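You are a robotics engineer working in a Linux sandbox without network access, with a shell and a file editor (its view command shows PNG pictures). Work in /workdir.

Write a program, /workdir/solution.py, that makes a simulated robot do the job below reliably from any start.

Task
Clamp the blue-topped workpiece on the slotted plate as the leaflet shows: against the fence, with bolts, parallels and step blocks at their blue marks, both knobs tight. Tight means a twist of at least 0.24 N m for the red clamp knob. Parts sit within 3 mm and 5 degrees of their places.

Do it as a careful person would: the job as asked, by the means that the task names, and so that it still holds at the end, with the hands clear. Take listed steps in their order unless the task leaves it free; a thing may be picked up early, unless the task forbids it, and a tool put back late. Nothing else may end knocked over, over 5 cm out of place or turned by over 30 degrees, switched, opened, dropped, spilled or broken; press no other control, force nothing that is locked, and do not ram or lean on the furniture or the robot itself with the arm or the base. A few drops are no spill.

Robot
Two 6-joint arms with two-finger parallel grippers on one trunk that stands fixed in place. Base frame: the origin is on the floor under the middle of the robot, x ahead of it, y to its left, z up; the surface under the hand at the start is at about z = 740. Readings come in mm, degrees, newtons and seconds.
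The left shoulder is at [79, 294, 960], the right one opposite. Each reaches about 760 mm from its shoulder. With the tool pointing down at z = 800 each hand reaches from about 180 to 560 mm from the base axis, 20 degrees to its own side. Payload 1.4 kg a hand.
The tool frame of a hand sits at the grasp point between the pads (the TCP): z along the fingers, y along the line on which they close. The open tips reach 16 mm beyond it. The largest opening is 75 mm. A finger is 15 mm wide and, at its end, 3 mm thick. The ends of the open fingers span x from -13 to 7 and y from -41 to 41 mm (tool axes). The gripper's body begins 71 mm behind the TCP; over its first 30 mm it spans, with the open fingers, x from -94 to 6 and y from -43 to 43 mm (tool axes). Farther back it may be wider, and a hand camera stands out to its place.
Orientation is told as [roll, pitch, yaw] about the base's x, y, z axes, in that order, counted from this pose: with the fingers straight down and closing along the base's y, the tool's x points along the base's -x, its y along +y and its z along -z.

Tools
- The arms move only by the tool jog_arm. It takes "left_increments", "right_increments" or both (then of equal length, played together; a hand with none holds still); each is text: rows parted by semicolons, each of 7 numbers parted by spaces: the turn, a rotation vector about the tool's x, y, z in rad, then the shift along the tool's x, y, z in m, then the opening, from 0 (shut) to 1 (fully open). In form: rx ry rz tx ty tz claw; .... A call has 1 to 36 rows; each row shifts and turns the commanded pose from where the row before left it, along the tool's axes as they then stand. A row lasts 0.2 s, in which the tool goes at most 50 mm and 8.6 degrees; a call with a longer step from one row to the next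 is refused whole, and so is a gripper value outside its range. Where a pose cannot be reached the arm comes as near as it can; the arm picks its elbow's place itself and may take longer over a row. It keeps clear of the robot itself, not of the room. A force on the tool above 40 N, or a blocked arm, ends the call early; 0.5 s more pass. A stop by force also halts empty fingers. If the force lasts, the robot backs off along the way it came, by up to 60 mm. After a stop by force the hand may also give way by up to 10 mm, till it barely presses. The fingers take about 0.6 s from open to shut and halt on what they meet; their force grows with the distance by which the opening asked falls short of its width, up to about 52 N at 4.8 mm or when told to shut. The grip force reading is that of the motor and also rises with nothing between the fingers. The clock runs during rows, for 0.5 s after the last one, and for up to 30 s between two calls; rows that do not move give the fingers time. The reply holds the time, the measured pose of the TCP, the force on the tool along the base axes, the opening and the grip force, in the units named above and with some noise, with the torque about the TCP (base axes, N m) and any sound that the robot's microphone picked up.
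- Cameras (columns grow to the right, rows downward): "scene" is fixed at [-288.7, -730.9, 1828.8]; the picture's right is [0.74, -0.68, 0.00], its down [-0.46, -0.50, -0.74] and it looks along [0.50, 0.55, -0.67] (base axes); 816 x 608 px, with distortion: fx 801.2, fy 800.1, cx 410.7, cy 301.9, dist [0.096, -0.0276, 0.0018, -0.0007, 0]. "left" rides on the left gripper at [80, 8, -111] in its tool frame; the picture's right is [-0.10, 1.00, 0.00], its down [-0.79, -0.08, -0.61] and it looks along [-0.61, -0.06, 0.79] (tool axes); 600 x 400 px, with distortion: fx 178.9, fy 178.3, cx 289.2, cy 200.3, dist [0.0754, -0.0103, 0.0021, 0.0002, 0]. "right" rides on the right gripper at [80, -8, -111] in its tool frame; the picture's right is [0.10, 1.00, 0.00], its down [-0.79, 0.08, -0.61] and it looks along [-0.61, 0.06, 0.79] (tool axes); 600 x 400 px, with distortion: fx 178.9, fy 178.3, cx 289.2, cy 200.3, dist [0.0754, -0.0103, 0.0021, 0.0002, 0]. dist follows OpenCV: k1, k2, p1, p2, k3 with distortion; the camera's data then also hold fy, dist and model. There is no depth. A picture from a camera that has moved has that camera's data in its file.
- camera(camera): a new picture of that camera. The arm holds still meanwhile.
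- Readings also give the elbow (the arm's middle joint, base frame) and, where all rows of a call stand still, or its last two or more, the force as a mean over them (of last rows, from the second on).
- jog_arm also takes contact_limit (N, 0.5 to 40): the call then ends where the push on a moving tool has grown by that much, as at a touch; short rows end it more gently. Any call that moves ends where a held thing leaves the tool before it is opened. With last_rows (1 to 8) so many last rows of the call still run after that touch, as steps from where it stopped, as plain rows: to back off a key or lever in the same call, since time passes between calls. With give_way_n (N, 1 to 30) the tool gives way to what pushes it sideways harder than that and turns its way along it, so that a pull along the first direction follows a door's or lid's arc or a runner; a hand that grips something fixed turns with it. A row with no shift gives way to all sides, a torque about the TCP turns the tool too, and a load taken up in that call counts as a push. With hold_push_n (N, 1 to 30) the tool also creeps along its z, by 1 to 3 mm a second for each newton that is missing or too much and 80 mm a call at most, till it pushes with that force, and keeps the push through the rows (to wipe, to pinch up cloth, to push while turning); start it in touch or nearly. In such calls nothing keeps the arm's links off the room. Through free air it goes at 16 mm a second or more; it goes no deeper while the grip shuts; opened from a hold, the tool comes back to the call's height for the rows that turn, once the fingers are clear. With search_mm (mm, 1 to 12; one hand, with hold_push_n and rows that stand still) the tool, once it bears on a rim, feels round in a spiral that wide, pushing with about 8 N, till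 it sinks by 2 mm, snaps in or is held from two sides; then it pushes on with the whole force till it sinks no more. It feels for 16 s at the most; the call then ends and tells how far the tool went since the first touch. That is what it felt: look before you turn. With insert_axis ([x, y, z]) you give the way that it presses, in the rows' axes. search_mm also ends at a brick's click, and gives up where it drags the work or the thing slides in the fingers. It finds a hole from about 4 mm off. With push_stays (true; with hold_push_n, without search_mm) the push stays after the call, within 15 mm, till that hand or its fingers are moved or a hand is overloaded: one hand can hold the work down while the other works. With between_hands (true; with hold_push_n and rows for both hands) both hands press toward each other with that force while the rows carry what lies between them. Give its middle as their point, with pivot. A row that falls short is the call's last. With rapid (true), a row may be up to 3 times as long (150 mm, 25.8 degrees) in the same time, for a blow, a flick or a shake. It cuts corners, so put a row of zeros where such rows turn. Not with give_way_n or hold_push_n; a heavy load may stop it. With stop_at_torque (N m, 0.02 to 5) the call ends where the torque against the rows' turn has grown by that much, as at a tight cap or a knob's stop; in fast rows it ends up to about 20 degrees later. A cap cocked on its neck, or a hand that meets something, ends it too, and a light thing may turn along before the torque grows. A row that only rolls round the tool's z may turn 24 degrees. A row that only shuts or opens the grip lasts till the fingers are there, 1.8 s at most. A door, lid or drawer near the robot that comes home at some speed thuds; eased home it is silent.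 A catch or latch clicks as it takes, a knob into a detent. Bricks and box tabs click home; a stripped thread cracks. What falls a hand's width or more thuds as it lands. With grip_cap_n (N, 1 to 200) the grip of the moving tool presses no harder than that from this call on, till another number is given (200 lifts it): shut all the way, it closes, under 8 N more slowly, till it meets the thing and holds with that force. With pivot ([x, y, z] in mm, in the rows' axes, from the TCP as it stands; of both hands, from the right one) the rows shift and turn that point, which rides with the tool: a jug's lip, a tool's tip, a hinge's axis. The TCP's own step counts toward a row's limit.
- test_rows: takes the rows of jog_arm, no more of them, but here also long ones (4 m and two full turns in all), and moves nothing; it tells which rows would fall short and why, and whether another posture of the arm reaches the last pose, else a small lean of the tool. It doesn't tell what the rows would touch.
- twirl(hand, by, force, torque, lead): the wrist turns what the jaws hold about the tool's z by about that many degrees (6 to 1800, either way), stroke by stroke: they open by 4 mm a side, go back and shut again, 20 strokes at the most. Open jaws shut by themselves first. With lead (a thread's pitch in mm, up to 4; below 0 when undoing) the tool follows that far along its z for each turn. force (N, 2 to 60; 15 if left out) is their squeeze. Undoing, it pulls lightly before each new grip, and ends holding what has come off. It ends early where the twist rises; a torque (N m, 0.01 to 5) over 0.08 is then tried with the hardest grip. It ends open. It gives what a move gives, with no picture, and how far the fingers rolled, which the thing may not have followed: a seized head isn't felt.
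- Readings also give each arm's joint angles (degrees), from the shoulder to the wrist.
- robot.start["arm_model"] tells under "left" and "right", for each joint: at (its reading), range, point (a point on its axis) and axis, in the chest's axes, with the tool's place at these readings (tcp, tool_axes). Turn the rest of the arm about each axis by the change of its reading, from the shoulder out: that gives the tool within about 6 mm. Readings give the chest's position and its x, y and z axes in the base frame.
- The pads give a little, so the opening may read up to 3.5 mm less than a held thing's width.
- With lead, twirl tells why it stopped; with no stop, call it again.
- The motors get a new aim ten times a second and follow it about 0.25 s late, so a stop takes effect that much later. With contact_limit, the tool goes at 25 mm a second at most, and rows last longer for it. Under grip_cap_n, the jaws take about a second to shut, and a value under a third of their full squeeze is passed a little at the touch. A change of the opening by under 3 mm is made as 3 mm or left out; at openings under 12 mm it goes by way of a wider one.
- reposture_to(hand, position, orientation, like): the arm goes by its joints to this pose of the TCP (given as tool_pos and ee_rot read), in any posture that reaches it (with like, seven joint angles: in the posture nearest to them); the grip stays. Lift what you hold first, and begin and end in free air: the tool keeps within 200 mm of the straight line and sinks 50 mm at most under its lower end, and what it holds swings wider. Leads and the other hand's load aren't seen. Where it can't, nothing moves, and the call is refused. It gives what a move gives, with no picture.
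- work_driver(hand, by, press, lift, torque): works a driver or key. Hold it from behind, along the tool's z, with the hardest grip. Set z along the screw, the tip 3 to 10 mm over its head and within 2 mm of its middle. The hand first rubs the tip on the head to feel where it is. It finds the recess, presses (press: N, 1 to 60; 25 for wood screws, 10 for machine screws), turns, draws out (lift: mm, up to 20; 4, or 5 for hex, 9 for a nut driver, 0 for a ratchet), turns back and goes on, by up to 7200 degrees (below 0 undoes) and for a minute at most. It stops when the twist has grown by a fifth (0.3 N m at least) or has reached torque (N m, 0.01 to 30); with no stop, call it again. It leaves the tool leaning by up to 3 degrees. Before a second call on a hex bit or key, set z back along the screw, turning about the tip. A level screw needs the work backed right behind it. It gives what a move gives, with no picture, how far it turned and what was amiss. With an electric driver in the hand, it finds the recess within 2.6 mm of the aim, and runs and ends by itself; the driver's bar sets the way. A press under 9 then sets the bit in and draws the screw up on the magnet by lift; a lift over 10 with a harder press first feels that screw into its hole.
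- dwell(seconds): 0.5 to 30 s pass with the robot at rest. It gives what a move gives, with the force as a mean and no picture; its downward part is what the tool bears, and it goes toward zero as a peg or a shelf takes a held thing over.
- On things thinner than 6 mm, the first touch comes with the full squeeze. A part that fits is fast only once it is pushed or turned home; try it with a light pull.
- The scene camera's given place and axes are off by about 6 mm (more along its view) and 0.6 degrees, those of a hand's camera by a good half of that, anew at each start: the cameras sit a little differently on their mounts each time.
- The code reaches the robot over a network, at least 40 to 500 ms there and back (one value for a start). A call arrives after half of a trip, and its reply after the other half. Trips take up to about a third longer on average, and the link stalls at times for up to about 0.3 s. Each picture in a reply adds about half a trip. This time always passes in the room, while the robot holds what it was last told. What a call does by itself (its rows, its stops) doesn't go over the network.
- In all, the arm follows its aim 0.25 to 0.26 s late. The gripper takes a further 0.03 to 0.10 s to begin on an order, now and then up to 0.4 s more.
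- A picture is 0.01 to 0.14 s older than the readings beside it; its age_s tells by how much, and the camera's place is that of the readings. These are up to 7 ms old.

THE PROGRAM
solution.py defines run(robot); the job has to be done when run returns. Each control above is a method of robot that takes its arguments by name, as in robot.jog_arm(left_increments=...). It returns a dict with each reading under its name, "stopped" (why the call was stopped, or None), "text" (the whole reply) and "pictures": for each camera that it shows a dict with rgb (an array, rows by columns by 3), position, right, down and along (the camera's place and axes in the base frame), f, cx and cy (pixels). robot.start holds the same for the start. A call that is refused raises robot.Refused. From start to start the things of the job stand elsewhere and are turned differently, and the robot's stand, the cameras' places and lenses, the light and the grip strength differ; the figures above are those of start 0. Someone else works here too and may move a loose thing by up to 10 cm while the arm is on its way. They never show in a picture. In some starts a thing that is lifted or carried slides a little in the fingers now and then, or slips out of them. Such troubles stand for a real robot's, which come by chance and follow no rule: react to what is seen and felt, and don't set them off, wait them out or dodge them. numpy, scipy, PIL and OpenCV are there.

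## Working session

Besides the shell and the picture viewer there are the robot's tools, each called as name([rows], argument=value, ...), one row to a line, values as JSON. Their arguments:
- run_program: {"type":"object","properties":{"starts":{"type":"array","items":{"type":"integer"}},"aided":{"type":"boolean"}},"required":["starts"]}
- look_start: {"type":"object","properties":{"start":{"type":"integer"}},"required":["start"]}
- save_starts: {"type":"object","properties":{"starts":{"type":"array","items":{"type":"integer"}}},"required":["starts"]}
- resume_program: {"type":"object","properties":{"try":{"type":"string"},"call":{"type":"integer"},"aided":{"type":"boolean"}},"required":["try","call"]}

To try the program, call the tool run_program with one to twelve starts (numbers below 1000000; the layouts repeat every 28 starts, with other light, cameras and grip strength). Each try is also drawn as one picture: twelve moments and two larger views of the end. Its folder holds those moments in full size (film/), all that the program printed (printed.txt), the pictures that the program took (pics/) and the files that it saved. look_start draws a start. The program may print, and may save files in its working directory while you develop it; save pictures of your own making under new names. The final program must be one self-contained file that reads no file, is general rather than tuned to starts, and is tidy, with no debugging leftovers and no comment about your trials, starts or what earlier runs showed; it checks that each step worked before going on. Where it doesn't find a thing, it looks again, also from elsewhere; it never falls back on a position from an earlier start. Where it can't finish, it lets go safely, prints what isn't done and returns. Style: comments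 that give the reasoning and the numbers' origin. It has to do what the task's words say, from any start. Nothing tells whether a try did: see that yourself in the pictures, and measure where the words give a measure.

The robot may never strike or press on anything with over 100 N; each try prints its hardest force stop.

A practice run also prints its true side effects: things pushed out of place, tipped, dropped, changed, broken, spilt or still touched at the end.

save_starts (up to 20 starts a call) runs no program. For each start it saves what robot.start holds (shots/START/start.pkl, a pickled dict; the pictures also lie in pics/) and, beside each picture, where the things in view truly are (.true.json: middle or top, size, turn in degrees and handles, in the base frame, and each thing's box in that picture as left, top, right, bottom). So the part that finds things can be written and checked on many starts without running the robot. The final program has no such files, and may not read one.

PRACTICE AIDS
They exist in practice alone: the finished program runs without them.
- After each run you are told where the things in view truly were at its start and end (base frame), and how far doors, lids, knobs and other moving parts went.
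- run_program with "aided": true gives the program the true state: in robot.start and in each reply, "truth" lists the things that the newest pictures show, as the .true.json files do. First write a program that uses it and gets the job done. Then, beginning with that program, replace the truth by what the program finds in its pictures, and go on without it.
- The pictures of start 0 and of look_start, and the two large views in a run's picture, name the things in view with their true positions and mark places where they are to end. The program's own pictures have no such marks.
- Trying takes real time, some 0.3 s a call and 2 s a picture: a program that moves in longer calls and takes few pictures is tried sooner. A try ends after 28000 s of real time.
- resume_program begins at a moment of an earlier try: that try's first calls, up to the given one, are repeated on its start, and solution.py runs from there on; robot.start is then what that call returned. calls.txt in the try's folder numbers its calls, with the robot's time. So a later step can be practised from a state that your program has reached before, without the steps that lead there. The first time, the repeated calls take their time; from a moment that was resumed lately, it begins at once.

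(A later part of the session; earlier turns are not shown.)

run_program(starts=[364,365,368,369,371,372,374,375,377,378,379,383], aided=true)

```text
start 364: the program ran to its end; ended at 2194 s after 1549 calls; force stops 0; side effects: none; picture: runs/053_start364/film.png
truly, at the start (base frame, mm): stop fence middle [513.0, -127.0, 759.0], turned -157.0 degrees; blue-topped workpiece middle [262.0, 322.0, 750.0], turned 96.0 degrees; slot bolt middle [532.0, -225.0, 787.0], turned -93.0 degrees; short parallel middle [271.0, 242.0, 748.0], turned 72.0 degrees; tall step block middle [543.0, 125.0, 762.0], turned 83.0 degrees; strap clamp middle [409.0, 266.0, 745.0], turned -81.0 degrees; thick washer middle [382.0, -218.0, 759.0], turned -93.0 degrees; slot bolt middle [529.0, -293.0, 787.0], turned -93.0 degrees; short parallel middle [352.0, 281.0, 748.0], turned -173.0 degrees; tall step block middle [644.0, 345.0, 762.0], turned -131.0 degrees; strap clamp middle [538.0, 217.0, 745.0], turned -94.0 degrees; thick washer middle [379.0, -285.0, 759.0], turned -93.0 degrees; red clamp knob middle [253.0, -9.0, 750.0], turned -31.0 degrees; red clamp knob middle [317.0, -272.0, 758.0], turned 178.0 degrees; clamping kit board middle [421.0, -254.0, 752.0], turned -93.0 degrees; bearing cap middle [330.0, -355.0, 746.0], turned 0.0 degrees
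truly, at the end (base frame, mm): stop fence middle [432.0, 40.0, 779.0], turned -90.0 degrees; blue-topped workpiece middle [399.0, 40.0, 796.0], turned 90.0 degrees; slot bolt middle [400.0, 83.0, 796.0], turned -95.0 degrees; short parallel middle [388.0, 20.0, 778.0], turned -90.0 degrees; tall step block middle [401.0, -39.0, 792.0], turned -90.0 degrees; strap clamp middle [400.0, 94.0, 811.0], turned 90.0 degrees; thick washer middle [400.0, -2.0, 818.0], turned 120.0 degrees; slot bolt middle [400.0, -1.0, 796.0], turned -95.0 degrees; short parallel middle [387.0, 60.0, 778.0], turned -91.0 degrees; tall step block middle [400.0, 119.0, 792.0], turned 90.0 degrees; strap clamp middle [400.0, -16.0, 811.0], turned -90.0 degrees; thick washer middle [400.0, 83.0, 818.0], turned 118.0 degrees; red clamp knob middle [400.0, -1.0, 830.0], turned -81.0 degrees; red clamp knob middle [400.0, 83.0, 830.0], turned 49.0 degrees; short gib strip middle [273.0, -486.0, 751.0], turned 0.0 degrees; long gib strip middle [323.0, -498.0, 751.0], turned 0.0 degrees
The workpiece is clamped.

start 365: the program ran to its end; ended at 2256 s after 1524 calls; force stops 0; side effects: none; picture: runs/053_start365/film.png
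truly, at the start (base frame, mm): stop fence middle [597.0, -270.0, 759.0], turned 64.0 degrees; blue-topped workpiece middle [292.0, 365.0, 750.0], turned -88.0 degrees; slot bolt middle [586.0, -125.0, 787.0], turned -91.0 degrees; short parallel middle [381.0, 279.0, 748.0], turned -87.0 degrees; tall step block middle [669.0, 318.0, 762.0], turned -158.0 degrees; strap clamp middle [586.0, 256.0, 745.0], turned -54.0 degrees; thick washer middle [436.0, -122.0, 759.0], turned -91.0 degrees; slot bolt middle [585.0, -193.0, 787.0], turned -91.0 degrees; short parallel middle [401.0, 373.0, 748.0], turned -160.0 degrees; tall step block middle [672.0, 385.0, 762.0], turned 18.0 degrees; strap clamp middle [606.0, 343.0, 745.0], turned -91.0 degrees; thick washer middle [435.0, -190.0, 759.0], turned -91.0 degrees; red clamp knob middle [291.0, -142.0, 750.0], turned -163.0 degrees; red clamp knob middle [296.0, -272.0, 750.0], turned 35.0 degrees; short gib strip middle [323.0, -436.0, 751.0], turned 0.0 degrees; long gib strip middle [373.0, -448.0, 751.0], turned 0.0 degrees
truly, at the end (base frame, mm): stop fence middle [482.0, 90.0, 779.0], turned 90.0 degrees; blue-topped workpiece middle [450.0, 89.0, 796.0], turned 91.0 degrees; slot bolt middle [450.0, 134.0, 796.0], turned -95.0 degrees; short parallel middle [439.0, 70.0, 778.0], turned -89.0 degrees; tall step block middle [450.0, 12.0, 792.0], turned -90.0 degrees; strap clamp middle [450.0, 35.0, 811.0], turned -90.0 degrees; thick washer middle [450.0, 47.0, 818.0], turned 122.0 degrees; slot bolt middle [450.0, 48.0, 796.0], turned -95.0 degrees; short parallel middle [439.0, 109.0, 778.0], turned -90.0 degrees; tall step block middle [450.0, 167.0, 792.0], turned 89.0 degrees; strap clamp middle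 [449.0, 143.0, 811.0], turned 90.0 degrees; thick washer middle [450.0, 134.0, 818.0], turned -28.0 degrees; red clamp knob middle [450.0, 48.0, 830.0], turned 95.0 degrees; red clamp knob middle [450.0, 134.0, 830.0], turned -132.0 degrees; short gib strip middle [323.0, -436.0, 751.0], turned 0.0 degrees; long gib strip middle [373.0, -448.0, 751.0], turned 0.0 degrees
The workpiece is clamped.

start 368: the program ran to its end; ended at 3078 s after 1964 calls; force stops 0; side effects: none; picture: runs/053_start368/film.png
truly, at the start (base frame, mm): stop fence middle [506.0, -172.0, 767.0], turned 78.0 degrees; blue-topped workpiece middle [257.0, 184.0, 750.0], turned -82.0 degrees; slot bolt middle [539.0, -178.0, 787.0], turned -93.0 degrees; short parallel middle [284.0, 367.0, 748.0], turned -139.0 degrees; tall step block middle [517.0, 260.0, 762.0], turned 134.0 degrees; strap clamp middle [544.0, 348.0, 745.0], turned -100.0 degrees; thick washer middle [389.0, -170.0, 759.0], turned -93.0 degrees; slot bolt middle [535.0, -246.0, 787.0], turned -93.0 degrees; short parallel middle [481.0, 353.0, 748.0], turned 3.0 degrees; tall step block middle [701.0, 373.0, 762.0], turned -20.0 degrees; strap clamp middle [420.0, 315.0, 745.0], turned -91.0 degrees; thick washer middle [385.0, -238.0, 759.0], turned -93.0 degrees; red clamp knob middle [240.0, -55.0, 750.0], turned -57.0 degrees; red clamp knob middle [259.0, -245.0, 750.0], turned -137.0 degrees; short gib strip middle [273.0, -436.0, 751.0], turned 0.0 degrees; long gib strip middle [323.0, -448.0, 751.0], turned 0.0 degrees
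truly, at the end (base frame, mm): stop fence middle [432.0, 90.0, 779.0], turned 90.0 degrees; blue-topped workpiece middle [400.0, 90.0, 796.0], turned -90.0 degrees; slot bolt middle [400.0, 133.0, 796.0], turned -95.0 degrees; short parallel middle [389.0, 109.0, 778.0], turned 90.0 degrees; tall step block middle [399.0, 11.0, 792.0], turned -89.0 degrees; strap clamp middle [400.0, 144.0, 811.0], turned 90.0 degrees; thick washer middle [399.0, 48.0, 818.0], turned -59.0 degrees; slot bolt middle [400.0, 48.0, 796.0], turned -95.0 degrees; short parallel middle [389.0, 70.0, 778.0], turned -89.0 degrees; tall step block middle [401.0, 169.0, 792.0], turned 88.0 degrees; strap clamp middle [400.0, 35.0, 811.0], turned -90.0 degrees; thick washer middle [400.0, 133.0, 818.0], turned -44.0 degrees; red clamp knob middle [400.0, 49.0, 830.0], turned 47.0 degrees; red clamp knob middle [400.0, 133.0, 830.0], turned 55.0 degrees; short gib strip middle [273.0, -436.0, 751.0], turned 0.0 degrees; long gib strip middle [323.0, -448.0, 751.0], turned 0.0 degrees
The workpiece is clamped.

start 369: the program ran to its end; ended at 2880 s after 1841 calls; force stops 0; side effects: none; picture: runs/053_start369/film.png
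truly, at the start (base frame, mm): stop fence middle [550.0, -355.0, 759.0], turned 161.0 degrees; blue-topped workpiece middle [354.0, 234.0, 750.0], turned 146.0 degrees; slot bolt middle [610.0, -238.0, 787.0], turned -90.0 degrees; short parallel middle [383.0, 123.0, 748.0], turned -63.0 degrees; tall step block middle [607.0, 135.0, 762.0], turned -7.0 degrees; strap clamp middle [537.0, 219.0, 745.0], turned -118.0 degrees; thick washer middle [460.0, -238.0, 759.0], turned -90.0 degrees; slot bolt middle [610.0, -306.0, 787.0], turned -90.0 degrees; short parallel middle [463.0, 219.0, 748.0], turned -20.0 degrees; tall step block middle [662.0, 191.0, 762.0], turned 60.0 degrees; strap clamp middle [602.0, 268.0, 745.0], turned -80.0 degrees; thick washer middle [460.0, -306.0, 759.0], turned -90.0 degrees; red clamp knob middle [358.0, -146.0, 750.0], turned -98.0 degrees; red clamp knob middle [378.0, -267.0, 758.0], turned 37.0 degrees; short gib strip middle [373.0, -536.0, 751.0], turned 0.0 degrees; float bowl middle [260.0, 665.0, 766.0], turned 0.0 degrees
truly, at the end (base frame, mm): stop fence middle [532.0, -10.0, 779.0], turned 90.0 degrees; blue-topped workpiece middle [500.0, -9.0, 796.0], turned 90.0 degrees; slot bolt middle [500.0, 32.0, 796.0], turned -95.0 degrees; short parallel middle [488.0, -31.0, 778.0], turned -90.0 degrees; tall step block middle [500.0, -89.0, 792.0], turned -90.0 degrees; strap clamp middle [500.0, -65.0, 811.0], turned -89.0 degrees; thick washer middle [500.0, -53.0, 818.0], turned -44.0 degrees; slot bolt middle [500.0, -53.0, 796.0], turned -95.0 degrees; short parallel middle [488.0, 10.0, 778.0], turned -90.0 degrees; tall step block middle [499.0, 68.0, 792.0], turned 90.0 degrees; strap clamp middle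 [500.0, 45.0, 811.0], turned 91.0 degrees; thick washer middle [500.0, 32.0, 818.0], turned -49.0 degrees; red clamp knob middle [500.0, -52.0, 830.0], turned 91.0 degrees; red clamp knob middle [500.0, 32.0, 830.0], turned 129.0 degrees; short gib strip middle [373.0, -536.0, 751.0], turned 0.0 degrees; bearing cap middle [430.0, -405.0, 746.0], turned 0.0 degrees
The workpiece is clamped.

start 371: the program ran to its end; ended at 2290 s after 1575 calls; force stops 0; side effects: none; picture: runs/053_start371/film.png
truly, at the start (base frame, mm): stop fence middle [455.0, -243.0, 767.0], turned 92.0 degrees; blue-topped workpiece middle [246.0, 243.0, 750.0], turned 174.0 degrees; slot bolt middle [510.0, -238.0, 787.0], turned -90.0 degrees; short parallel middle [317.0, 170.0, 748.0], turned -45.0 degrees; tall step block middle [584.0, 229.0, 762.0], turned -43.0 degrees; strap clamp middle [341.0, 316.0, 745.0], turned 37.0 degrees; thick washer middle [360.0, -238.0, 759.0], turned -90.0 degrees; slot bolt middle [510.0, -306.0, 787.0], turned -90.0 degrees; short parallel middle [350.0, 257.0, 748.0], turned -91.0 degrees; tall step block middle [579.0, 296.0, 762.0], turned 6.0 degrees; strap clamp middle [500.0, 218.0, 745.0], turned 113.0 degrees; thick washer middle [360.0, -306.0, 759.0], turned -90.0 degrees; red clamp knob middle [254.0, -113.0, 750.0], turned 171.0 degrees; red clamp knob middle [268.0, -348.0, 750.0], turned 118.0 degrees; clamping kit board middle [400.0, -272.0, 752.0], turned -90.0 degrees; bearing cap middle [330.0, -405.0, 746.0], turned 0.0 degrees
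truly, at the end (base frame, mm): stop fence middle [432.0, -10.0, 779.0], turned 90.0 degrees; blue-topped workpiece middle [400.0, -10.0, 796.0], turned 90.0 degrees; slot bolt middle [400.0, 34.0, 796.0], turned -95.0 degrees; short parallel middle [388.0, -31.0, 778.0], turned -90.0 degrees; tall step block middle [400.0, -88.0, 792.0], turned -90.0 degrees; strap clamp middle [400.0, 44.0, 811.0], turned 89.0 degrees; thick washer middle [399.0, -53.0, 818.0], turned -69.0 degrees; slot bolt middle [400.0, -53.0, 796.0], turned -95.0 degrees; short parallel middle [389.0, 9.0, 778.0], turned -90.0 degrees; tall step block middle [401.0, 68.0, 792.0], turned 90.0 degrees; strap clamp middle [399.0, -64.0, 811.0], turned -91.0 degrees; thick washer middle [400.0, 33.0, 818.0], turned 36.0 degrees; red clamp knob middle [400.0, -53.0, 830.0], turned -62.0 degrees; red clamp knob middle [400.0, 33.0, 830.0], turned -82.0 degrees; short gib strip middle [273.0, -536.0, 751.0], turned 0.0 degrees; long gib strip middle [323.0, -548.0, 751.0], turned 0.0 degrees
The workpiece is clamped.

start 372: the program ran to its end; ended at 2454 s after 1704 calls; force stops 0; side effects: none; picture: runs/053_start372/film.png
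truly, at the start (base frame, mm): stop fence middle [511.0, -93.0, 759.0], turned 176.0 degrees; blue-topped workpiece middle [306.0, 373.0, 750.0], turned -167.0 degrees; short parallel middle [349.0, 243.0, 748.0], turned -92.0 degrees; tall step block middle [574.0, 247.0, 762.0], turned -73.0 degrees; strap clamp middle [458.0, 356.0, 745.0], turned -81.0 degrees; thick washer middle [419.0, -159.0, 759.0], turned -97.0 degrees; slot bolt middle [560.0, -244.0, 787.0], turned -97.0 degrees; short parallel middle [371.0, 299.0, 748.0], turned -123.0 degrees; tall step block middle [600.0, 315.0, 762.0], turned -91.0 degrees; strap clamp middle [515.0, 322.0, 745.0], turned -80.0 degrees; thick washer middle [411.0, -227.0, 759.0], turned -97.0 degrees; red clamp knob middle [304.0, -91.0, 750.0], turned 152.0 degrees; red clamp knob middle [311.0, -196.0, 758.0], turned 94.0 degrees; short gib strip middle [323.0, -436.0, 751.0], turned 0.0 degrees; long gib strip middle [373.0, -448.0, 751.0], turned 0.0 degrees; bearing cap middle [380.0, -305.0, 746.0], turned 0.0 degrees
truly, at the end (base frame, mm): stop fence middle [482.0, 90.0, 779.0], turned -90.0 degrees; blue-topped workpiece middle [450.0, 90.0, 796.0], turned 90.0 degrees; slot bolt middle [450.0, 133.0, 796.0], turned -95.0 degrees; short parallel middle [439.0, 70.0, 778.0], turned -88.0 degrees; tall step block middle [450.0, 11.0, 792.0], turned -90.0 degrees; strap clamp middle [450.0, 144.0, 811.0], turned 92.0 degrees; thick washer middle [450.0, 47.0, 818.0], turned -102.0 degrees; slot bolt middle [450.0, 48.0, 796.0], turned -95.0 degrees; short parallel middle [439.0, 110.0, 778.0], turned -89.0 degrees; tall step block middle [450.0, 168.0, 792.0], turned -140.0 degrees; strap clamp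 middle [450.0, 36.0, 811.0], turned -90.0 degrees; thick washer middle [450.0, 134.0, 818.0], turned -139.0 degrees; red clamp knob middle [450.0, 48.0, 830.0], turned 41.0 degrees; red clamp knob middle [450.0, 133.0, 830.0], turned 6.0 degrees; short gib strip middle [323.0, -436.0, 751.0], turned 0.0 degrees; long gib strip middle [373.0, -448.0, 751.0], turned 0.0 degrees
Not done: the clamp does not show as it should.

start 374: the program ran to its end; ended at 2670 s after 1823 calls; force stops 0; side effects: none; picture: runs/053_start374/film.png
truly, at the start (base frame, mm): stop fence middle [477.0, -211.0, 767.0], turned -24.0 degrees; blue-topped workpiece middle [321.0, 348.0, 750.0], turned -125.0 degrees; slot bolt middle [560.0, -138.0, 787.0], turned -90.0 degrees; short parallel middle [305.0, 250.0, 748.0], turned -58.0 degrees; tall step block middle [579.0, 207.0, 762.0], turned -149.0 degrees; strap clamp middle [498.0, 352.0, 745.0], turned -82.0 degrees; thick washer middle [410.0, -138.0, 759.0], turned -90.0 degrees; slot bolt middle [560.0, -206.0, 787.0], turned -90.0 degrees; short parallel middle [411.0, 372.0, 748.0], turned 105.0 degrees; tall step block middle [593.0, 329.0, 762.0], turned 180.0 degrees; strap clamp middle [543.0, 343.0, 745.0], turned -90.0 degrees; thick washer middle [410.0, -206.0, 759.0], turned -90.0 degrees; red clamp knob middle [307.0, -10.0, 750.0], turned 123.0 degrees; red clamp knob middle [307.0, -279.0, 750.0], turned -137.0 degrees; short gib strip middle [323.0, -436.0, 751.0], turned 0.0 degrees; long gib strip middle [373.0, -448.0, 751.0], turned 0.0 degrees
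truly, at the end (base frame, mm): stop fence middle [482.0, 90.0, 779.0], turned 90.0 degrees; blue-topped workpiece middle [450.0, 90.0, 796.0], turned 90.0 degrees; slot bolt middle [450.0, 135.0, 796.0], turned -95.0 degrees; short parallel middle [440.0, 70.0, 778.0], turned -89.0 degrees; tall step block middle [449.0, 12.0, 792.0], turned -90.0 degrees; strap clamp middle [449.0, 36.0, 811.0], turned -89.0 degrees; thick washer middle [449.0, 48.0, 818.0], turned 77.0 degrees; slot bolt middle [450.0, 48.0, 796.0], turned -95.0 degrees; short parallel middle [439.0, 110.0, 778.0], turned 90.0 degrees; tall step block middle [450.0, 169.0, 792.0], turned 90.0 degrees; strap clamp middle [449.0, 145.0, 811.0], turned 90.0 degrees; thick washer middle [450.0, 134.0, 818.0], turned -59.0 degrees; red clamp knob middle [450.0, 48.0, 830.0], turned 47.0 degrees; red clamp knob middle [450.0, 135.0, 830.0], turned -140.0 degrees; short gib strip middle [323.0, -436.0, 751.0], turned 0.0 degrees; long gib strip middle [373.0, -448.0, 751.0], turned 0.0 degrees
The workpiece is clamped.

start 375: the program ran to its end; ended at 3332 s after 1777 calls; force stops 0; side effects: none; picture: runs/053_start375/film.png
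truly, at the start (base frame, mm): stop fence middle [446.0, -131.0, 759.0], turned -47.0 degrees; blue-topped workpiece middle [282.0, 286.0, 750.0], turned -65.0 degrees; slot bolt middle [524.0, -220.0, 787.0], turned -93.0 degrees; short parallel middle [364.0, 286.0, 748.0], turned 145.0 degrees; tall step block middle [536.0, 201.0, 762.0], turned 56.0 degrees; strap clamp middle [444.0, 323.0, 745.0], turned -81.0 degrees; thick washer middle [374.0, -212.0, 759.0], turned -93.0 degrees; slot bolt middle [520.0, -288.0, 787.0], turned -93.0 degrees; short parallel middle [371.0, 362.0, 748.0], turned -109.0 degrees; tall step block middle [614.0, 313.0, 762.0], turned -35.0 degrees; strap clamp middle [505.0, 307.0, 745.0], turned -79.0 degrees; thick washer middle [371.0, -280.0, 759.0], turned -93.0 degrees; red clamp knob middle [301.0, -144.0, 750.0], turned 164.0 degrees; red clamp knob middle [237.0, -243.0, 750.0], turned -69.0 degrees; clamping kit board middle [412.0, -248.0, 752.0], turned -93.0 degrees; bearing cap middle [330.0, -355.0, 746.0], turned 0.0 degrees
truly, at the end (base frame, mm): stop fence middle [432.0, 40.0, 779.0], turned 90.0 degrees; blue-topped workpiece middle [400.0, 42.0, 796.0], turned -90.0 degrees; slot bolt middle [400.0, 84.0, 796.0], turned -95.0 degrees; short parallel middle [389.0, 20.0, 778.0], turned 91.0 degrees; tall step block middle [399.0, -37.0, 792.0], turned -91.0 degrees; strap clamp middle [400.0, 95.0, 811.0], turned 91.0 degrees; thick washer middle [400.0, -2.0, 818.0], turned 118.0 degrees; slot bolt middle [400.0, -1.0, 796.0], turned -95.0 degrees; short parallel middle [389.0, 60.0, 778.0], turned -90.0 degrees; tall step block middle [400.0, 118.0, 792.0], turned 89.0 degrees; strap clamp middle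 [400.0, -13.0, 811.0], turned -90.0 degrees; thick washer middle [400.0, 84.0, 818.0], turned -27.0 degrees; red clamp knob middle [400.0, -1.0, 830.0], turned -80.0 degrees; red clamp knob middle [400.0, 84.0, 830.0], turned 94.0 degrees; short gib strip middle [273.0, -486.0, 751.0], turned 0.0 degrees; long gib strip middle [323.0, -498.0, 751.0], turned 0.0 degrees
The workpiece is clamped.

start 377: the program ran to its end; ended at 2212 s after 1490 calls; force stops 0; side effects: none; picture: runs/053_start377/film.png
truly, at the start (base frame, mm): stop fence middle [462.0, -245.0, 767.0], turned -6.0 degrees; blue-topped workpiece middle [265.0, 211.0, 750.0], turned -73.0 degrees; slot bolt middle [532.0, -243.0, 787.0], turned -85.0 degrees; short parallel middle [382.0, 161.0, 748.0], turned -40.0 degrees; tall step block middle [531.0, -21.0, 762.0], turned -160.0 degrees; strap clamp middle [449.0, 145.0, 745.0], turned 93.0 degrees; thick washer middle [383.0, -257.0, 759.0], turned -85.0 degrees; slot bolt middle [538.0, -311.0, 787.0], turned -85.0 degrees; short parallel middle [354.0, 230.0, 748.0], turned -64.0 degrees; tall step block middle [545.0, 240.0, 762.0], turned -87.0 degrees; strap clamp middle [604.0, 216.0, 745.0], turned -73.0 degrees; thick washer middle [389.0, -324.0, 759.0], turned -85.0 degrees; red clamp knob middle [230.0, -239.0, 750.0], turned -121.0 degrees; red clamp knob middle [269.0, -401.0, 750.0], turned 75.0 degrees; clamping kit board middle [426.0, -287.0, 752.0], turned -85.0 degrees; bearing cap middle [330.0, -455.0, 746.0], turned 0.0 degrees
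truly, at the end (base frame, mm): stop fence middle [432.0, -60.0, 779.0], turned -91.0 degrees; blue-topped workpiece middle [400.0, -61.0, 796.0], turned -90.0 degrees; slot bolt middle [400.0, -16.0, 796.0], turned -95.0 degrees; short parallel middle [389.0, -80.0, 778.0], turned -90.0 degrees; tall step block middle [400.0, -140.0, 792.0], turned -90.0 degrees; strap clamp middle [400.0, -115.0, 811.0], turned -90.0 degrees; thick washer middle [399.0, -103.0, 818.0], turned -72.0 degrees; slot bolt middle [400.0, -103.0, 796.0], turned -95.0 degrees; short parallel middle [389.0, -40.0, 778.0], turned -90.0 degrees; tall step block middle [400.0, 18.0, 792.0], turned 90.0 degrees; strap clamp middle [400.0, -6.0, 811.0], turned 90.0 degrees; thick washer middle [400.0, -17.0, 818.0], turned -62.0 degrees; red clamp knob middle [400.0, -103.0, 830.0], turned 2.0 degrees; red clamp knob middle [400.0, -16.0, 830.0], turned -89.0 degrees; bearing cap middle [330.0, -455.0, 746.0], turned 0.0 degrees; short gib strip middle [273.0, -586.0, 751.0], turned 0.0 degrees
The workpiece is clamped.

start 378: the program ran to its end; ended at 2287 s after 1430 calls; force stops 0; side effects: none; picture: runs/053_start378/film.png
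truly, at the start (base frame, mm): stop fence middle [537.0, -374.0, 759.0], turned 145.0 degrees; blue-topped workpiece middle [281.0, 230.0, 750.0], turned 146.0 degrees; slot bolt middle [537.0, -229.0, 787.0], turned -92.0 degrees; short parallel middle [259.0, 150.0, 748.0], turned -122.0 degrees; tall step block middle [523.0, 108.0, 762.0], turned -3.0 degrees; strap clamp middle [424.0, 207.0, 745.0], turned 150.0 degrees; thick washer middle [388.0, -224.0, 759.0], turned -92.0 degrees; slot bolt middle [535.0, -297.0, 787.0], turned -92.0 degrees; short parallel middle [389.0, 289.0, 748.0], turned -20.0 degrees; tall step block middle [538.0, 184.0, 762.0], turned -86.0 degrees; strap clamp middle [498.0, 271.0, 745.0], turned -86.0 degrees; thick washer middle [385.0, -292.0, 759.0], turned -92.0 degrees; red clamp knob middle [249.0, -127.0, 750.0], turned 122.0 degrees; red clamp knob middle [313.0, -290.0, 758.0], turned -92.0 degrees; clamping kit board middle [426.0, -259.0, 752.0], turned -92.0 degrees; bearing cap middle [330.0, -405.0, 746.0], turned 0.0 degrees
truly, at the end (base frame, mm): stop fence middle [432.0, -10.0, 779.0], turned 90.0 degrees; blue-topped workpiece middle [400.0, -10.0, 796.0], turned 91.0 degrees; slot bolt middle [400.0, 33.0, 796.0], turned -95.0 degrees; short parallel middle [388.0, -30.0, 778.0], turned 90.0 degrees; tall step block middle [401.0, -88.0, 792.0], turned -90.0 degrees; strap clamp middle [400.0, -64.0, 811.0], turned -90.0 degrees; thick washer middle [400.0, -54.0, 818.0], turned -50.0 degrees; slot bolt middle [400.0, -53.0, 796.0], turned -95.0 degrees; short parallel middle [389.0, 9.0, 778.0], turned -90.0 degrees; tall step block middle [400.0, 69.0, 792.0], turned 90.0 degrees; strap clamp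 middle [400.0, 44.0, 811.0], turned 89.0 degrees; thick washer middle [400.0, 33.0, 818.0], turned 115.0 degrees; red clamp knob middle [400.0, -53.0, 830.0], turned -118.0 degrees; red clamp knob middle [400.0, 33.0, 830.0], turned 132.0 degrees; short gib strip middle [273.0, -536.0, 751.0], turned 0.0 degrees; long gib strip middle [323.0, -548.0, 751.0], turned 0.0 degrees
The workpiece is clamped.

start 379: the program ran to its end; ended at 2505 s after 1710 calls; force stops 0; side effects: none; picture: runs/053_start379/film.png
truly, at the start (base frame, mm): stop fence middle [555.0, -148.0, 759.0], turned 51.0 degrees; blue-topped workpiece middle [310.0, 210.0, 750.0], turned -164.0 degrees; slot bolt middle [585.0, -273.0, 787.0], turned -88.0 degrees; short parallel middle [411.0, 190.0, 748.0], turned 73.0 degrees; tall step block middle [568.0, 105.0, 762.0], turned 168.0 degrees; strap clamp middle [499.0, 239.0, 745.0], turned -92.0 degrees; thick washer middle [436.0, -279.0, 759.0], turned -88.0 degrees; slot bolt middle [588.0, -341.0, 787.0], turned -88.0 degrees; short parallel middle [356.0, 327.0, 748.0], turned 172.0 degrees; tall step block middle [673.0, 248.0, 762.0], turned 71.0 degrees; strap clamp middle [595.0, 260.0, 745.0], turned -86.0 degrees; thick washer middle [438.0, -347.0, 759.0], turned -88.0 degrees; red clamp knob middle [312.0, -188.0, 750.0], turned 176.0 degrees; red clamp knob middle [354.0, -318.0, 758.0], turned -36.0 degrees; short gib strip middle [323.0, -536.0, 751.0], turned 0.0 degrees; long gib strip middle [373.0, -548.0, 751.0], turned 0.0 degrees
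truly, at the end (base frame, mm): stop fence middle [482.0, -10.0, 779.0], turned 89.0 degrees; blue-topped workpiece middle [450.0, -10.0, 796.0], turned 90.0 degrees; slot bolt middle [450.0, 34.0, 796.0], turned -95.0 degrees; short parallel middle [437.0, -31.0, 778.0], turned 91.0 degrees; tall step block middle [450.0, -88.0, 792.0], turned -91.0 degrees; strap clamp middle [450.0, -63.0, 811.0], turned -89.0 degrees; thick washer middle [450.0, -52.0, 818.0], turned -47.0 degrees; slot bolt middle [450.0, -53.0, 796.0], turned -95.0 degrees; short parallel middle [439.0, 11.0, 778.0], turned -90.0 degrees; tall step block middle [450.0, 68.0, 792.0], turned 89.0 degrees; strap clamp middle [450.0, 44.0, 811.0], turned 89.0 degrees; thick washer middle [450.0, 33.0, 818.0], turned 146.0 degrees; red clamp knob middle [450.0, -52.0, 830.0], turned -88.0 degrees; red clamp knob middle [450.0, 34.0, 830.0], turned -94.0 degrees; short gib strip middle [323.0, -536.0, 751.0], turned 0.0 degrees; long gib strip middle [373.0, -548.0, 751.0], turned 0.0 degrees
The workpiece is clamped.

start 383: the program ran to its end; ended at 2823 s after 1734 calls; force stops 0; side effects: none; picture: runs/053_start383/film.png
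truly, at the start (base frame, mm): stop fence middle [492.0, -201.0, 751.0], turned 66.0 degrees; blue-topped workpiece middle [314.0, 171.0, 750.0], turned -21.0 degrees; slot bolt middle [583.0, -247.0, 787.0], turned -84.0 degrees; short parallel middle [396.0, 239.0, 748.0], turned 27.0 degrees; tall step block middle [607.0, 75.0, 762.0], turned -82.0 degrees; strap clamp middle [495.0, 254.0, 745.0], turned -92.0 degrees; thick washer middle [434.0, -263.0, 759.0], turned -84.0 degrees; slot bolt middle [590.0, -315.0, 787.0], turned -84.0 degrees; short parallel middle [319.0, 323.0, 748.0], turned 81.0 degrees; tall step block middle [717.0, 246.0, 762.0], turned 30.0 degrees; strap clamp middle [567.0, 234.0, 745.0], turned -101.0 degrees; thick washer middle [441.0, -330.0, 759.0], turned -84.0 degrees; red clamp knob middle [256.0, -270.0, 750.0], turned -158.0 degrees; red clamp knob middle [384.0, -302.0, 758.0], turned -168.0 degrees; clamping kit board middle [477.0, -292.0, 752.0], turned -84.0 degrees; bearing cap middle [380.0, -405.0, 746.0], turned 0.0 degrees
truly, at the end (base frame, mm): stop fence middle [482.0, -10.0, 779.0], turned -91.0 degrees; blue-topped workpiece middle [450.0, -11.0, 796.0], turned -90.0 degrees; slot bolt middle [450.0, 34.0, 796.0], turned -95.0 degrees; short parallel middle [439.0, -31.0, 778.0], turned 91.0 degrees; tall step block middle [449.0, -89.0, 792.0], turned -90.0 degrees; strap clamp middle [450.0, 44.0, 811.0], turned 88.0 degrees; thick washer middle [450.0, -53.0, 818.0], turned -26.0 degrees; slot bolt middle [450.0, -53.0, 796.0], turned -95.0 degrees; short parallel middle [438.0, 10.0, 778.0], turned 90.0 degrees; tall step block middle [449.0, 69.0, 792.0], turned 90.0 degrees; strap clamp middle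 [450.0, -64.0, 811.0], turned -88.0 degrees; thick washer middle [450.0, 33.0, 818.0], turned 124.0 degrees; red clamp knob middle [450.0, 34.0, 830.0], turned -46.0 degrees; red clamp knob middle [450.0, -53.0, 830.0], turned 44.0 degrees; short gib strip middle [323.0, -536.0, 751.0], turned 0.0 degrees; long gib strip middle [373.0, -548.0, 751.0], turned 0.0 degrees
The workpiece is clamped.
```

```bash
cd /workdir; for r in runs/053_*; do echo "== $r $(grep -c UNSOUND $r/dbg.txt)"; grep -E "^PRINT|^Traceback" $r/dbg.txt | cut -c1-130; done; grep UNSOUND runs/053_*/dbg.txt | cut -c1-170
```

```text
== runs/053_start364 0
PRINT Mishap: a parallel is not where it was expected. t=400
PRINT Mishap: a step block is 1.6 mm off its place. t=779
PRINT The workpiece is clamped. t=2194
== runs/053_start365 0
PRINT Mishap: a step block is 1.9 mm off its place. t=757
PRINT The workpiece is clamped. t=2256
== runs/053_start368 1
PRINT Mishap: a parallel is 2.2 mm off its place. t=508
PRINT Mishap: the left arm was stopped (stopped in row 4 (left hand): the held thing left the tool; the commanded pose is now the 
PRINT Mishap: a parallel is not where it was expected. t=682
PRINT Mishap: a parallel is not where it was expected. t=731
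PRINT Mishap: a parallel is not where it was expected. t=783
PRINT Mishap: a parallel does not sit in the fingers as it should. t=846
PRINT Mishap: a parallel does not show in its place. t=990
PRINT Mishap: the fingers did not get down round a step block. t=1355
PRINT Mishap: a knob is 2.1 mm off its place. t=2334
PRINT The workpiece is clamped. t=3078
== runs/053_start369 0
PRINT Mishap: a bolt sticks in the slot. t=308
PRINT Mishap: a parallel is 2.5 mm off its place. t=536
PRINT Mishap: a step block is 5.0 mm off its place. t=929
PRINT Mishap: a strap is 3.6 mm off its place. t=1236
PRINT Mishap: a strap is 2.0 mm off its place. t=1329
PRINT The workpiece is clamped. t=2880
== runs/053_start371 0
PRINT Mishap: a step block is 4.2 mm off its place. t=710
PRINT The workpiece is clamped. t=2290
== runs/053_start372 4
PRINT Mishap: a parallel is 2.0 mm off its place. t=454
PRINT Mishap: a step block is 3.6 mm off its place. t=734
PRINT Mishap: the left arm was stopped (stopped in row 9 (left hand): the held thing left the tool; the commanded pose is now the 
PRINT Mishap: the left arm was stopped (stopped in row 19 (left hand): the held thing left the tool; the commanded pose is now the
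PRINT Mishap: a strap met something before it was down. t=1176
PRINT Not done: the clamp does not show as it should. t=2454
== runs/053_start374 0
PRINT Mishap: a parallel is 1.8 mm off its place. t=538
PRINT Mishap: a parallel is 2.1 mm off its place. t=592
PRINT Mishap: a parallel is 2.9 mm off its place. t=668
PRINT Mishap: a parallel is 2.1 mm off its place. t=743
PRINT Mishap: a step block is 1.9 mm off its place. t=1003
PRINT Mishap: a strap is 1.8 mm off its place. t=1250
PRINT Mishap: a strap met something before it was down. t=1319
PRINT The workpiece is clamped. t=2670
== runs/053_start375 1
PRINT Mishap: the left arm was stopped (stopped in row 9 (left hand): the held thing left the tool; the commanded pose is now the 
PRINT Mishap: a workpiece is not where it was expected. t=743
PRINT Mishap: a step block is 2.2 mm off its place. t=1044
PRINT Mishap: a step block is 1.6 mm off its place. t=1168
PRINT Mishap: a strap would not go in. t=1706
PRINT Mishap: the left arm was stopped (stopped in row 6 (left hand): the held thing left the tool; the commanded pose is now the 
PRINT The workpiece is clamped. t=3332
== runs/053_start377 0
PRINT The workpiece is clamped. t=2212
== runs/053_start378 0
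PRINT Mishap: a strap is not where it was expected. t=934
PRINT The workpiece is clamped. t=2287
== runs/053_start379 0
PRINT Mishap: the left arm was stopped (stopped in row 6 (left hand): the held thing left the tool; the commanded pose is now the 
PRINT Mishap: the left arm was stopped (stopped in row 10 (left hand): the held thing left the tool; the commanded pose is now the
PRINT Mishap: a parallel is 2.6 mm off its place. t=690
PRINT Mishap: a step block met something before it was down. t=930
PRINT The workpiece is clamped. t=2505
== runs/053_start383 0
PRINT Mishap: a step block is 2.9 mm off its place. t=1072
PRINT Mishap: a strap is 2.6 mm off its place. t=1283
PRINT The workpiece is clamped. t=2823
runs/053_start368/dbg.txt:  review parallel (-10.4 22.6 0.0 yaw 88.6 tilt 0.1) err [0.6 0.6 0. ] yaw -0 UNSOUND
runs/053_start372/dbg.txt:  review workpiece (0.1 0.3 16.0 yaw 90.4 tilt 0.9) err [ 0.2  0.3 -0. ] yaw 0 UNSOUND
runs/053_start372/dbg.txt:  review step block (0.3 77.6 -0.2 yaw 87.7 tilt 0.0) err [ 0.3 -0.4  0.3] yaw -132 T90 UNSOUND
runs/053_start372/dbg.txt:  review strap (-0.1 54.2 36.0 yaw 91.2 tilt 0.0) err [-0.1  0.2 -0. ] yaw -1 UNSOUND
runs/053_start372/dbg.txt:  review knob (-0.2 43.0 50.1 yaw 140.8 tilt 0.0) err [-0.3  0.   0.1] yaw -0 UNSOUND
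runs/053_start375/dbg.txt:  review knob (0.3 -41.9 49.0 yaw 168.0 tilt 0.0) err [ 0.3 -0.9 -1. ] yaw -0 UNSOUND
```

```bash
cd /workdir; F='^     (load|grip|sight|settle)|^    snap|   wind|!! send|sightings'; awk '/STEP step block 1/{f=1} /STEP strap/{f=0} f' runs/053_start372/dbg.txt | grep -vE "$F" | cut -c1-170 | head -60; tail -22 runs/053_start372/dbg.txt | cut -c1-150
```

```text
STEP step block 1
  inspect step block (150.2 224.6 -29.9 yaw -91.9 tilt 0.1) err [ 0.2 -0.4  0.6] yaw -1 cpu 101
 pick step block left cost 5.3 w 27 tilt 22 q [-2. 61. 60. 39. 88.  2.] hold [   9.    9.   37.  115. -115.  -23.] to (-125.0 -20.0 -30.0 yaw -90.0 tilt 0.0)
   track step block (151.1 224.5 -31.7 yaw -91.9 tilt 0.1) moved [ 0.1  1.  -1.8  0.   0.   0. ] err [ 1.1 -0.5 -1.2] yaw -1
   track step block (152.0 224.2 -31.6 yaw -91.5 tilt 0.1) moved [ 0.2  0.9  0.1 -0.  -0.   0.4] err [ 2.  -0.7 -1.1] yaw -0
  !! HALT the left arm was stopped (stopped in row 9 (left hand): the held thing left the tool; the commanded pose is now the measured one) [-0.98 58.09 53.4  47.91 88.19
  !! MISHAP the left arm was stopped (stopped in row 9 (left hand): the held thing left the tool; the commanded pose is now the measured one) [-1.04 58.19 53.39 47.9  88.
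PRINT Mishap: the left arm was stopped (stopped in row 9 (left hand): the held thing left the tool; the commanded pose is now the measured one). t=833
  inspect step block (140.4 223.8 -30.0 yaw -91.4 tilt 0.1) err [ 0.4 -0.2  0.5] yaw -0 cpu 105
  review workpiece (0.1 1.2 15.9 yaw 90.1 tilt 0.5) err [ 0.2  0.2 -0.1] yaw 0 
  review step block (-0.4 -78.6 -0.3 yaw -90.2 tilt 0.1) err [-0.3 -0.6  0.2] yaw -0 
  inspect step block (140.8 224.1 -29.9 yaw -92.8 tilt 0.1) err [0.8 0.1 0.6] yaw -2 cpu 110
 pick step block left cost 6.0 w 27 tilt 30 q [-2. 51. 80. 20. 87.  1.] hold [  11.    9.   37.  110. -110.  -30.] to (-125.0 -20.0 -30.0 yaw -120.0 tilt 0.0)
   track step block (142.7 223.4 -31.6 yaw -92.0 tilt 0.1) moved [ 0.6  1.9 -1.7 -0.  -0.   0.8] err [ 2.6 -0.6 -1.1] yaw -1
   track step block (143.4 223.4 -32.2 yaw -91.7 tilt 0.0) moved [-0.   0.7 -0.6 -0.   0.   0.3] err [ 3.4 -0.6 -1.7] yaw -1
   see_load  (135.0 223.6 13.9 yaw -91.7 tilt 1.9) err [ 3.8 -0.4 -1.6] yaw 0 T2
  !! HALT the left arm was stopped (stopped in row 19 (left hand): the held thing left the tool; the commanded pose is now the measured one) [ 43.06  12.61 131.84   7.93 
  !! MISHAP the left arm was stopped (stopped in row 19 (left hand): the held thing left the tool; the commanded pose is now the measured one) [ 43.    12.59 131.8    8. 
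PRINT Mishap: the left arm was stopped (stopped in row 19 (left hand): the held thing left the tool; the commanded pose is now the measured one). t=901
  inspect step block None  cpu 112
  inspect step block (-175.7 -6.3 -17.5 yaw -170.2 tilt 90.1) err [ 0.5 -0.1  0.4] yaw 1 T90 cpu 115
  review workpiece (0.1 1.0 16.0 yaw 90.1 tilt 0.7) err [0.2 0.  0. ] yaw 0 
  review step block (-0.2 -78.8 -0.5 yaw -89.7 tilt 0.1) err [-0.2 -0.7  0. ] yaw 0 
  inspect step block (-175.8 -6.1 -17.4 yaw -170.7 tilt 89.9) err [0.6 0.1 0.6] yaw 0 T90 cpu 119
 pick step block left cost 10.5 w 27 tilt 15 q [ 31.  41. 106.  47.  79.  43.] hold [ 24.   9.  22.  80. -80. -62.] to (-125.0 97.5 -17.5 yaw 0.0 tilt 90.0)
   track step block (-203.1 12.7 -17.5 yaw -80.6 tilt 90.2) moved [-0.5  0.2 -1.4  0.  -0.1  0. ] err [-0.9  0.3  0.4] yaw 70 T90
   track step block (-202.6 12.3 -17.9 yaw -80.8 tilt 90.1) moved [0.5 0.4 0.4 0.  0.1 0. ] err [-0.4 -0.1  0.1] yaw 69 T90
   see_load SLID (-198.6 10.8 36.2 yaw -80.8 tilt 89.6) err [-0.4 -0.6 -1.6] yaw 69 T90
   see_load  (-127.1 102.9 -1.8 yaw 0.3 tilt 88.3) err [ 0.8  0.4 -2.1] yaw 70 T90
   see_load  (-121.5 98.9 -13.6 yaw 0.2 tilt 89.6) err [ 0.4  0.4 -2.4] yaw 68 T91
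  approach ->-2.2 (-126.9 98.8 -19.7 yaw 0.1 tilt 89.7) F [-1.0, -0.2, 1.4]
  feel_load (-126.6 98.5 -17.4 yaw 0.4 tilt 89.7) err [ 0.2 -0.  -0.3] yaw 69 T90
  touch_down off 1.9 (-126.6 98.5 -17.4 yaw 0.4 tilt 89.7) aim (-125.0 97.5 -17.5 yaw 0.0 tilt 90.0)
   track step block (-125.9 98.3 -17.5 yaw 0.5 tilt 90.0) moved [ 0.6  0.  -0.2 -0.  -0.5  0. ] err [ 0.9 -0.2  0.5] yaw 69 T90
  inspect step block (-125.8 98.2 -17.5 yaw 0.6 tilt 90.0) err [ 1.  -0.3  0.5] yaw 69 T90 cpu 128
 pick step block left cost 7.7 w 27 tilt 45 q [ -3.  27. 132.  25.  44. -89.] hold [-16.  -9.  35. 101. 101.  42.] to (-125.0 120.0 -30.0 yaw -30.0 tilt 0.0)
   track step block (-125.7 97.2 -17.6 yaw 1.8 tilt 90.0) moved [-0.4  0.1 -1.  -0.  -1.2 -0. ] err [ 0.6 -1.3  0.4] yaw 70 T90
   track step block (-125.8 96.5 -17.7 yaw 1.3 tilt 90.0) moved [ 0.1  0.1 -0.7 -0.   0.5  0. ] err [ 0.7 -2.   0.3] yaw 69 T90
   see_load SLID (-127.9 99.5 32.1 yaw 1.7 tilt 88.4) err [ 0.5 -2.  -0.3] yaw 72 T90
   see_load  (-130.9 117.0 -18.8 yaw -29.3 tilt 2.3) err [ 0.7 -0.4 -1.3] yaw 116 T89
   see_load  (-120.7 111.3 -26.5 yaw -30.0 tilt 2.3) err [ 1.   0.1 -2. ] yaw 52 T91
   see_load  (-121.3 116.2 -25.5 yaw -30.0 tilt 1.0) err [ 0.4  0.5 -1.1] yaw 53 T90
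  approach ->-1.0 (-125.3 122.8 -31.0 yaw -30.0 tilt 1.3) F [-0.9, 2.0, 1.7]
  feel_load (-125.6 122.7 -29.5 yaw -30.5 tilt 1.3) err [ 0.4  0.2 -0. ] yaw -147 T89
  touch_down off 2.8 (-125.6 122.7 -29.5 yaw -30.5 tilt 1.3) aim (-125.0 120.0 -30.0 yaw -30.0 tilt 0.0)
   track step block (-126.0 122.4 -30.0 yaw -30.3 tilt 0.0) moved [-0.6 -0.1 -0.   0.   0.  -0.3] err [-0.  -0.6  0.5] yaw -179 T90
  inspect step block (-124.8 122.8 -30.0 yaw -31.3 tilt 0.1) err [ 1.2 -0.2  0.5] yaw 180 T90 cpu 135
 pick step block left cost 1.8 w 25 tilt 7 q [ 20.  37. 110.  42.  90.  -7.] hold [ -1.   0.  28.   0. 173.   0.] to (0.0 78.2 0.0 yaw 90.0 tilt 0.0)
   track step block (-126.4 123.5 -30.2 yaw -31.0 tilt 0.1) moved [-1.7 -0.2 -0.2  0.   0.   0.2] err [-0.4  0.5  0.3] yaw 180 T90
   track step block (-126.2 123.4 -30.2 yaw -31.0 tilt 0.1) moved [ 0.3 -0.  -0.   0.   0.   0. ] err [-0.2  0.4  0.3] yaw 180 T90
   see_load  (-124.3 121.7 18.9 yaw -30.7 tilt 1.2) err [-0.7 -0.  -0.6] yaw 21 T91
   see_load  (-7.8 83.2 67.3 yaw 90.2 tilt 1.4) err [ 0.6 -0.2 -1.2] yaw -86 T90
   see_load  (0.6 78.6 4.8 yaw 89.8 tilt 0.6) err [ 0.4  0.6 -1.7] yaw 138 T89
   see_load  (2.1 77.3 4.7 yaw 89.9 tilt 0.9) err [ 0.8  0.4 -1.8] yaw 140 T89
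  approach ->-0.8 (1.5 77.9 -0.8 yaw 89.9 tilt 0.3) F [-4.1, 1.4, -0.6]
  feel_load (1.8 77.6 0.1 yaw 90.3 tilt 0.4) err [-0.3 -0.4 -0.4] yaw 145 T89
  touch_down off 1.9 (1.8 77.6 0.1 yaw 90.3 tilt 0.4) aim (0.0 78.2 0.0 yaw 90.0 tilt 0.0)
   see_load  (2.8 77.3 5.9 yaw 89.7 tilt 1.0) err [ 0.4 -0.7 -0.6] yaw 133 T89
   see_load  (2.7 77.4 5.8 yaw 89.7 tilt 0.9) err [ 0.4 -0.6 -0.8] yaw 133 T89
  approach ->-0.1 (0.2 78.2 -0.1 yaw 89.7 tilt 0.2) F [-2.1, 0.2, 2.0]
   wind 15 miss [ 0.9  0.2  0.   0.2 -0.8 -3. ] F [-4.6, 1.6, 0.0] T [0.13, 0.01, 0.38] w 29.7
   wind 30 miss [-1.   0.4  0.2 -0.3 -0.1 -2.6] F [-3.6, 1.9, -0.6] T [0.08, 0.05, 0.36] w 29.2
  !! send left [-1.09 -0.64  0.75 -0.76  0.36  6.04] [21.63 51.71 61.61 68.81 88.79 10.41] [] [-6.4, 2.9, 0.2] t=2418
   wind 45 miss [-1.8  1.   0.2 -0.1  0.  -6.7] F [-6.4, 2.9, 0.2] T [0.13, -0.05, 1.01] w 29.3
     grip 48.0 -> 48.4
    snap 380 l t=2425 plate n=319 s=0.71 [ 0.7  0.3 -0.6  0.1 -0.1  0.1]
    snap 381 l t=2430 plate n=468 s=0.77 [-0.4 -0.7 -0.1 -0.1  0.1 -0.1]
  review knob (-0.1 43.2 50.1 yaw 141.6 tilt 0.0) err [-0.1  0.2  0.1] yaw 0 
DONE knob 1 (-0.1 43.2 50.1 yaw 141.6 tilt 0.0) call 1687 t=2430 cpu 185
    snap 382 l t=2433 plate n=375 s=0.75 [-0.5 -0.1  0.2  0.   0.1 -0. ]
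    snap 383 l t=2438 plate n=605 s=0.66 [ 0.1 -0.2  0.3 -0.  -0.1 -0. ]
  review workpiece (0.1 0.5 16.0 yaw 90.2 tilt 0.8) err [0.2 0.5 0. ] yaw 0 
  review step block (-0.2 -78.4 -0.6 yaw -89.4 tilt 0.3) err [-0.1  0.7 -0.1] yaw 1 
  review strap (-0.1 -53.7 35.8 yaw -88.9 tilt 0.1) err [-0.1  0.3 -0.2] yaw 1 
  review knob (0.7 -41.7 49.7 yaw 155.5 tilt 0.0) err [ 0.7  0.3 -0.3] yaw -0 
    snap 384 l t=2440 plate n=597 s=0.72 [ 0.1  0.6 -0.3  0.1  0.   0.1]
    snap 385 l t=2445 plate n=577 s=0.72 [-0.2 -0.   0.1 -0.1  0.  -0.1]
  review workpiece (0.1 0.3 16.0 yaw 90.4 tilt 0.9) err [ 0.2  0.3 -0. ] yaw 0 UNSOUND
  review step block (0.3 77.6 -0.2 yaw 87.7 tilt 0.0) err [ 0.3 -0.4  0.3] yaw -132 T90 UNSOUND
  review strap (-0.1 54.2 36.0 yaw 91.2 tilt 0.0) err [-0.1  0.2 -0. ] yaw -1 UNSOUND
  review knob (-0.2 43.0 50.1 yaw 140.8 tilt 0.0) err [-0.3  0.   0.1] yaw -0 UNSOUND
PRINT Not done: the clamp does not show as it should. t=2454
```

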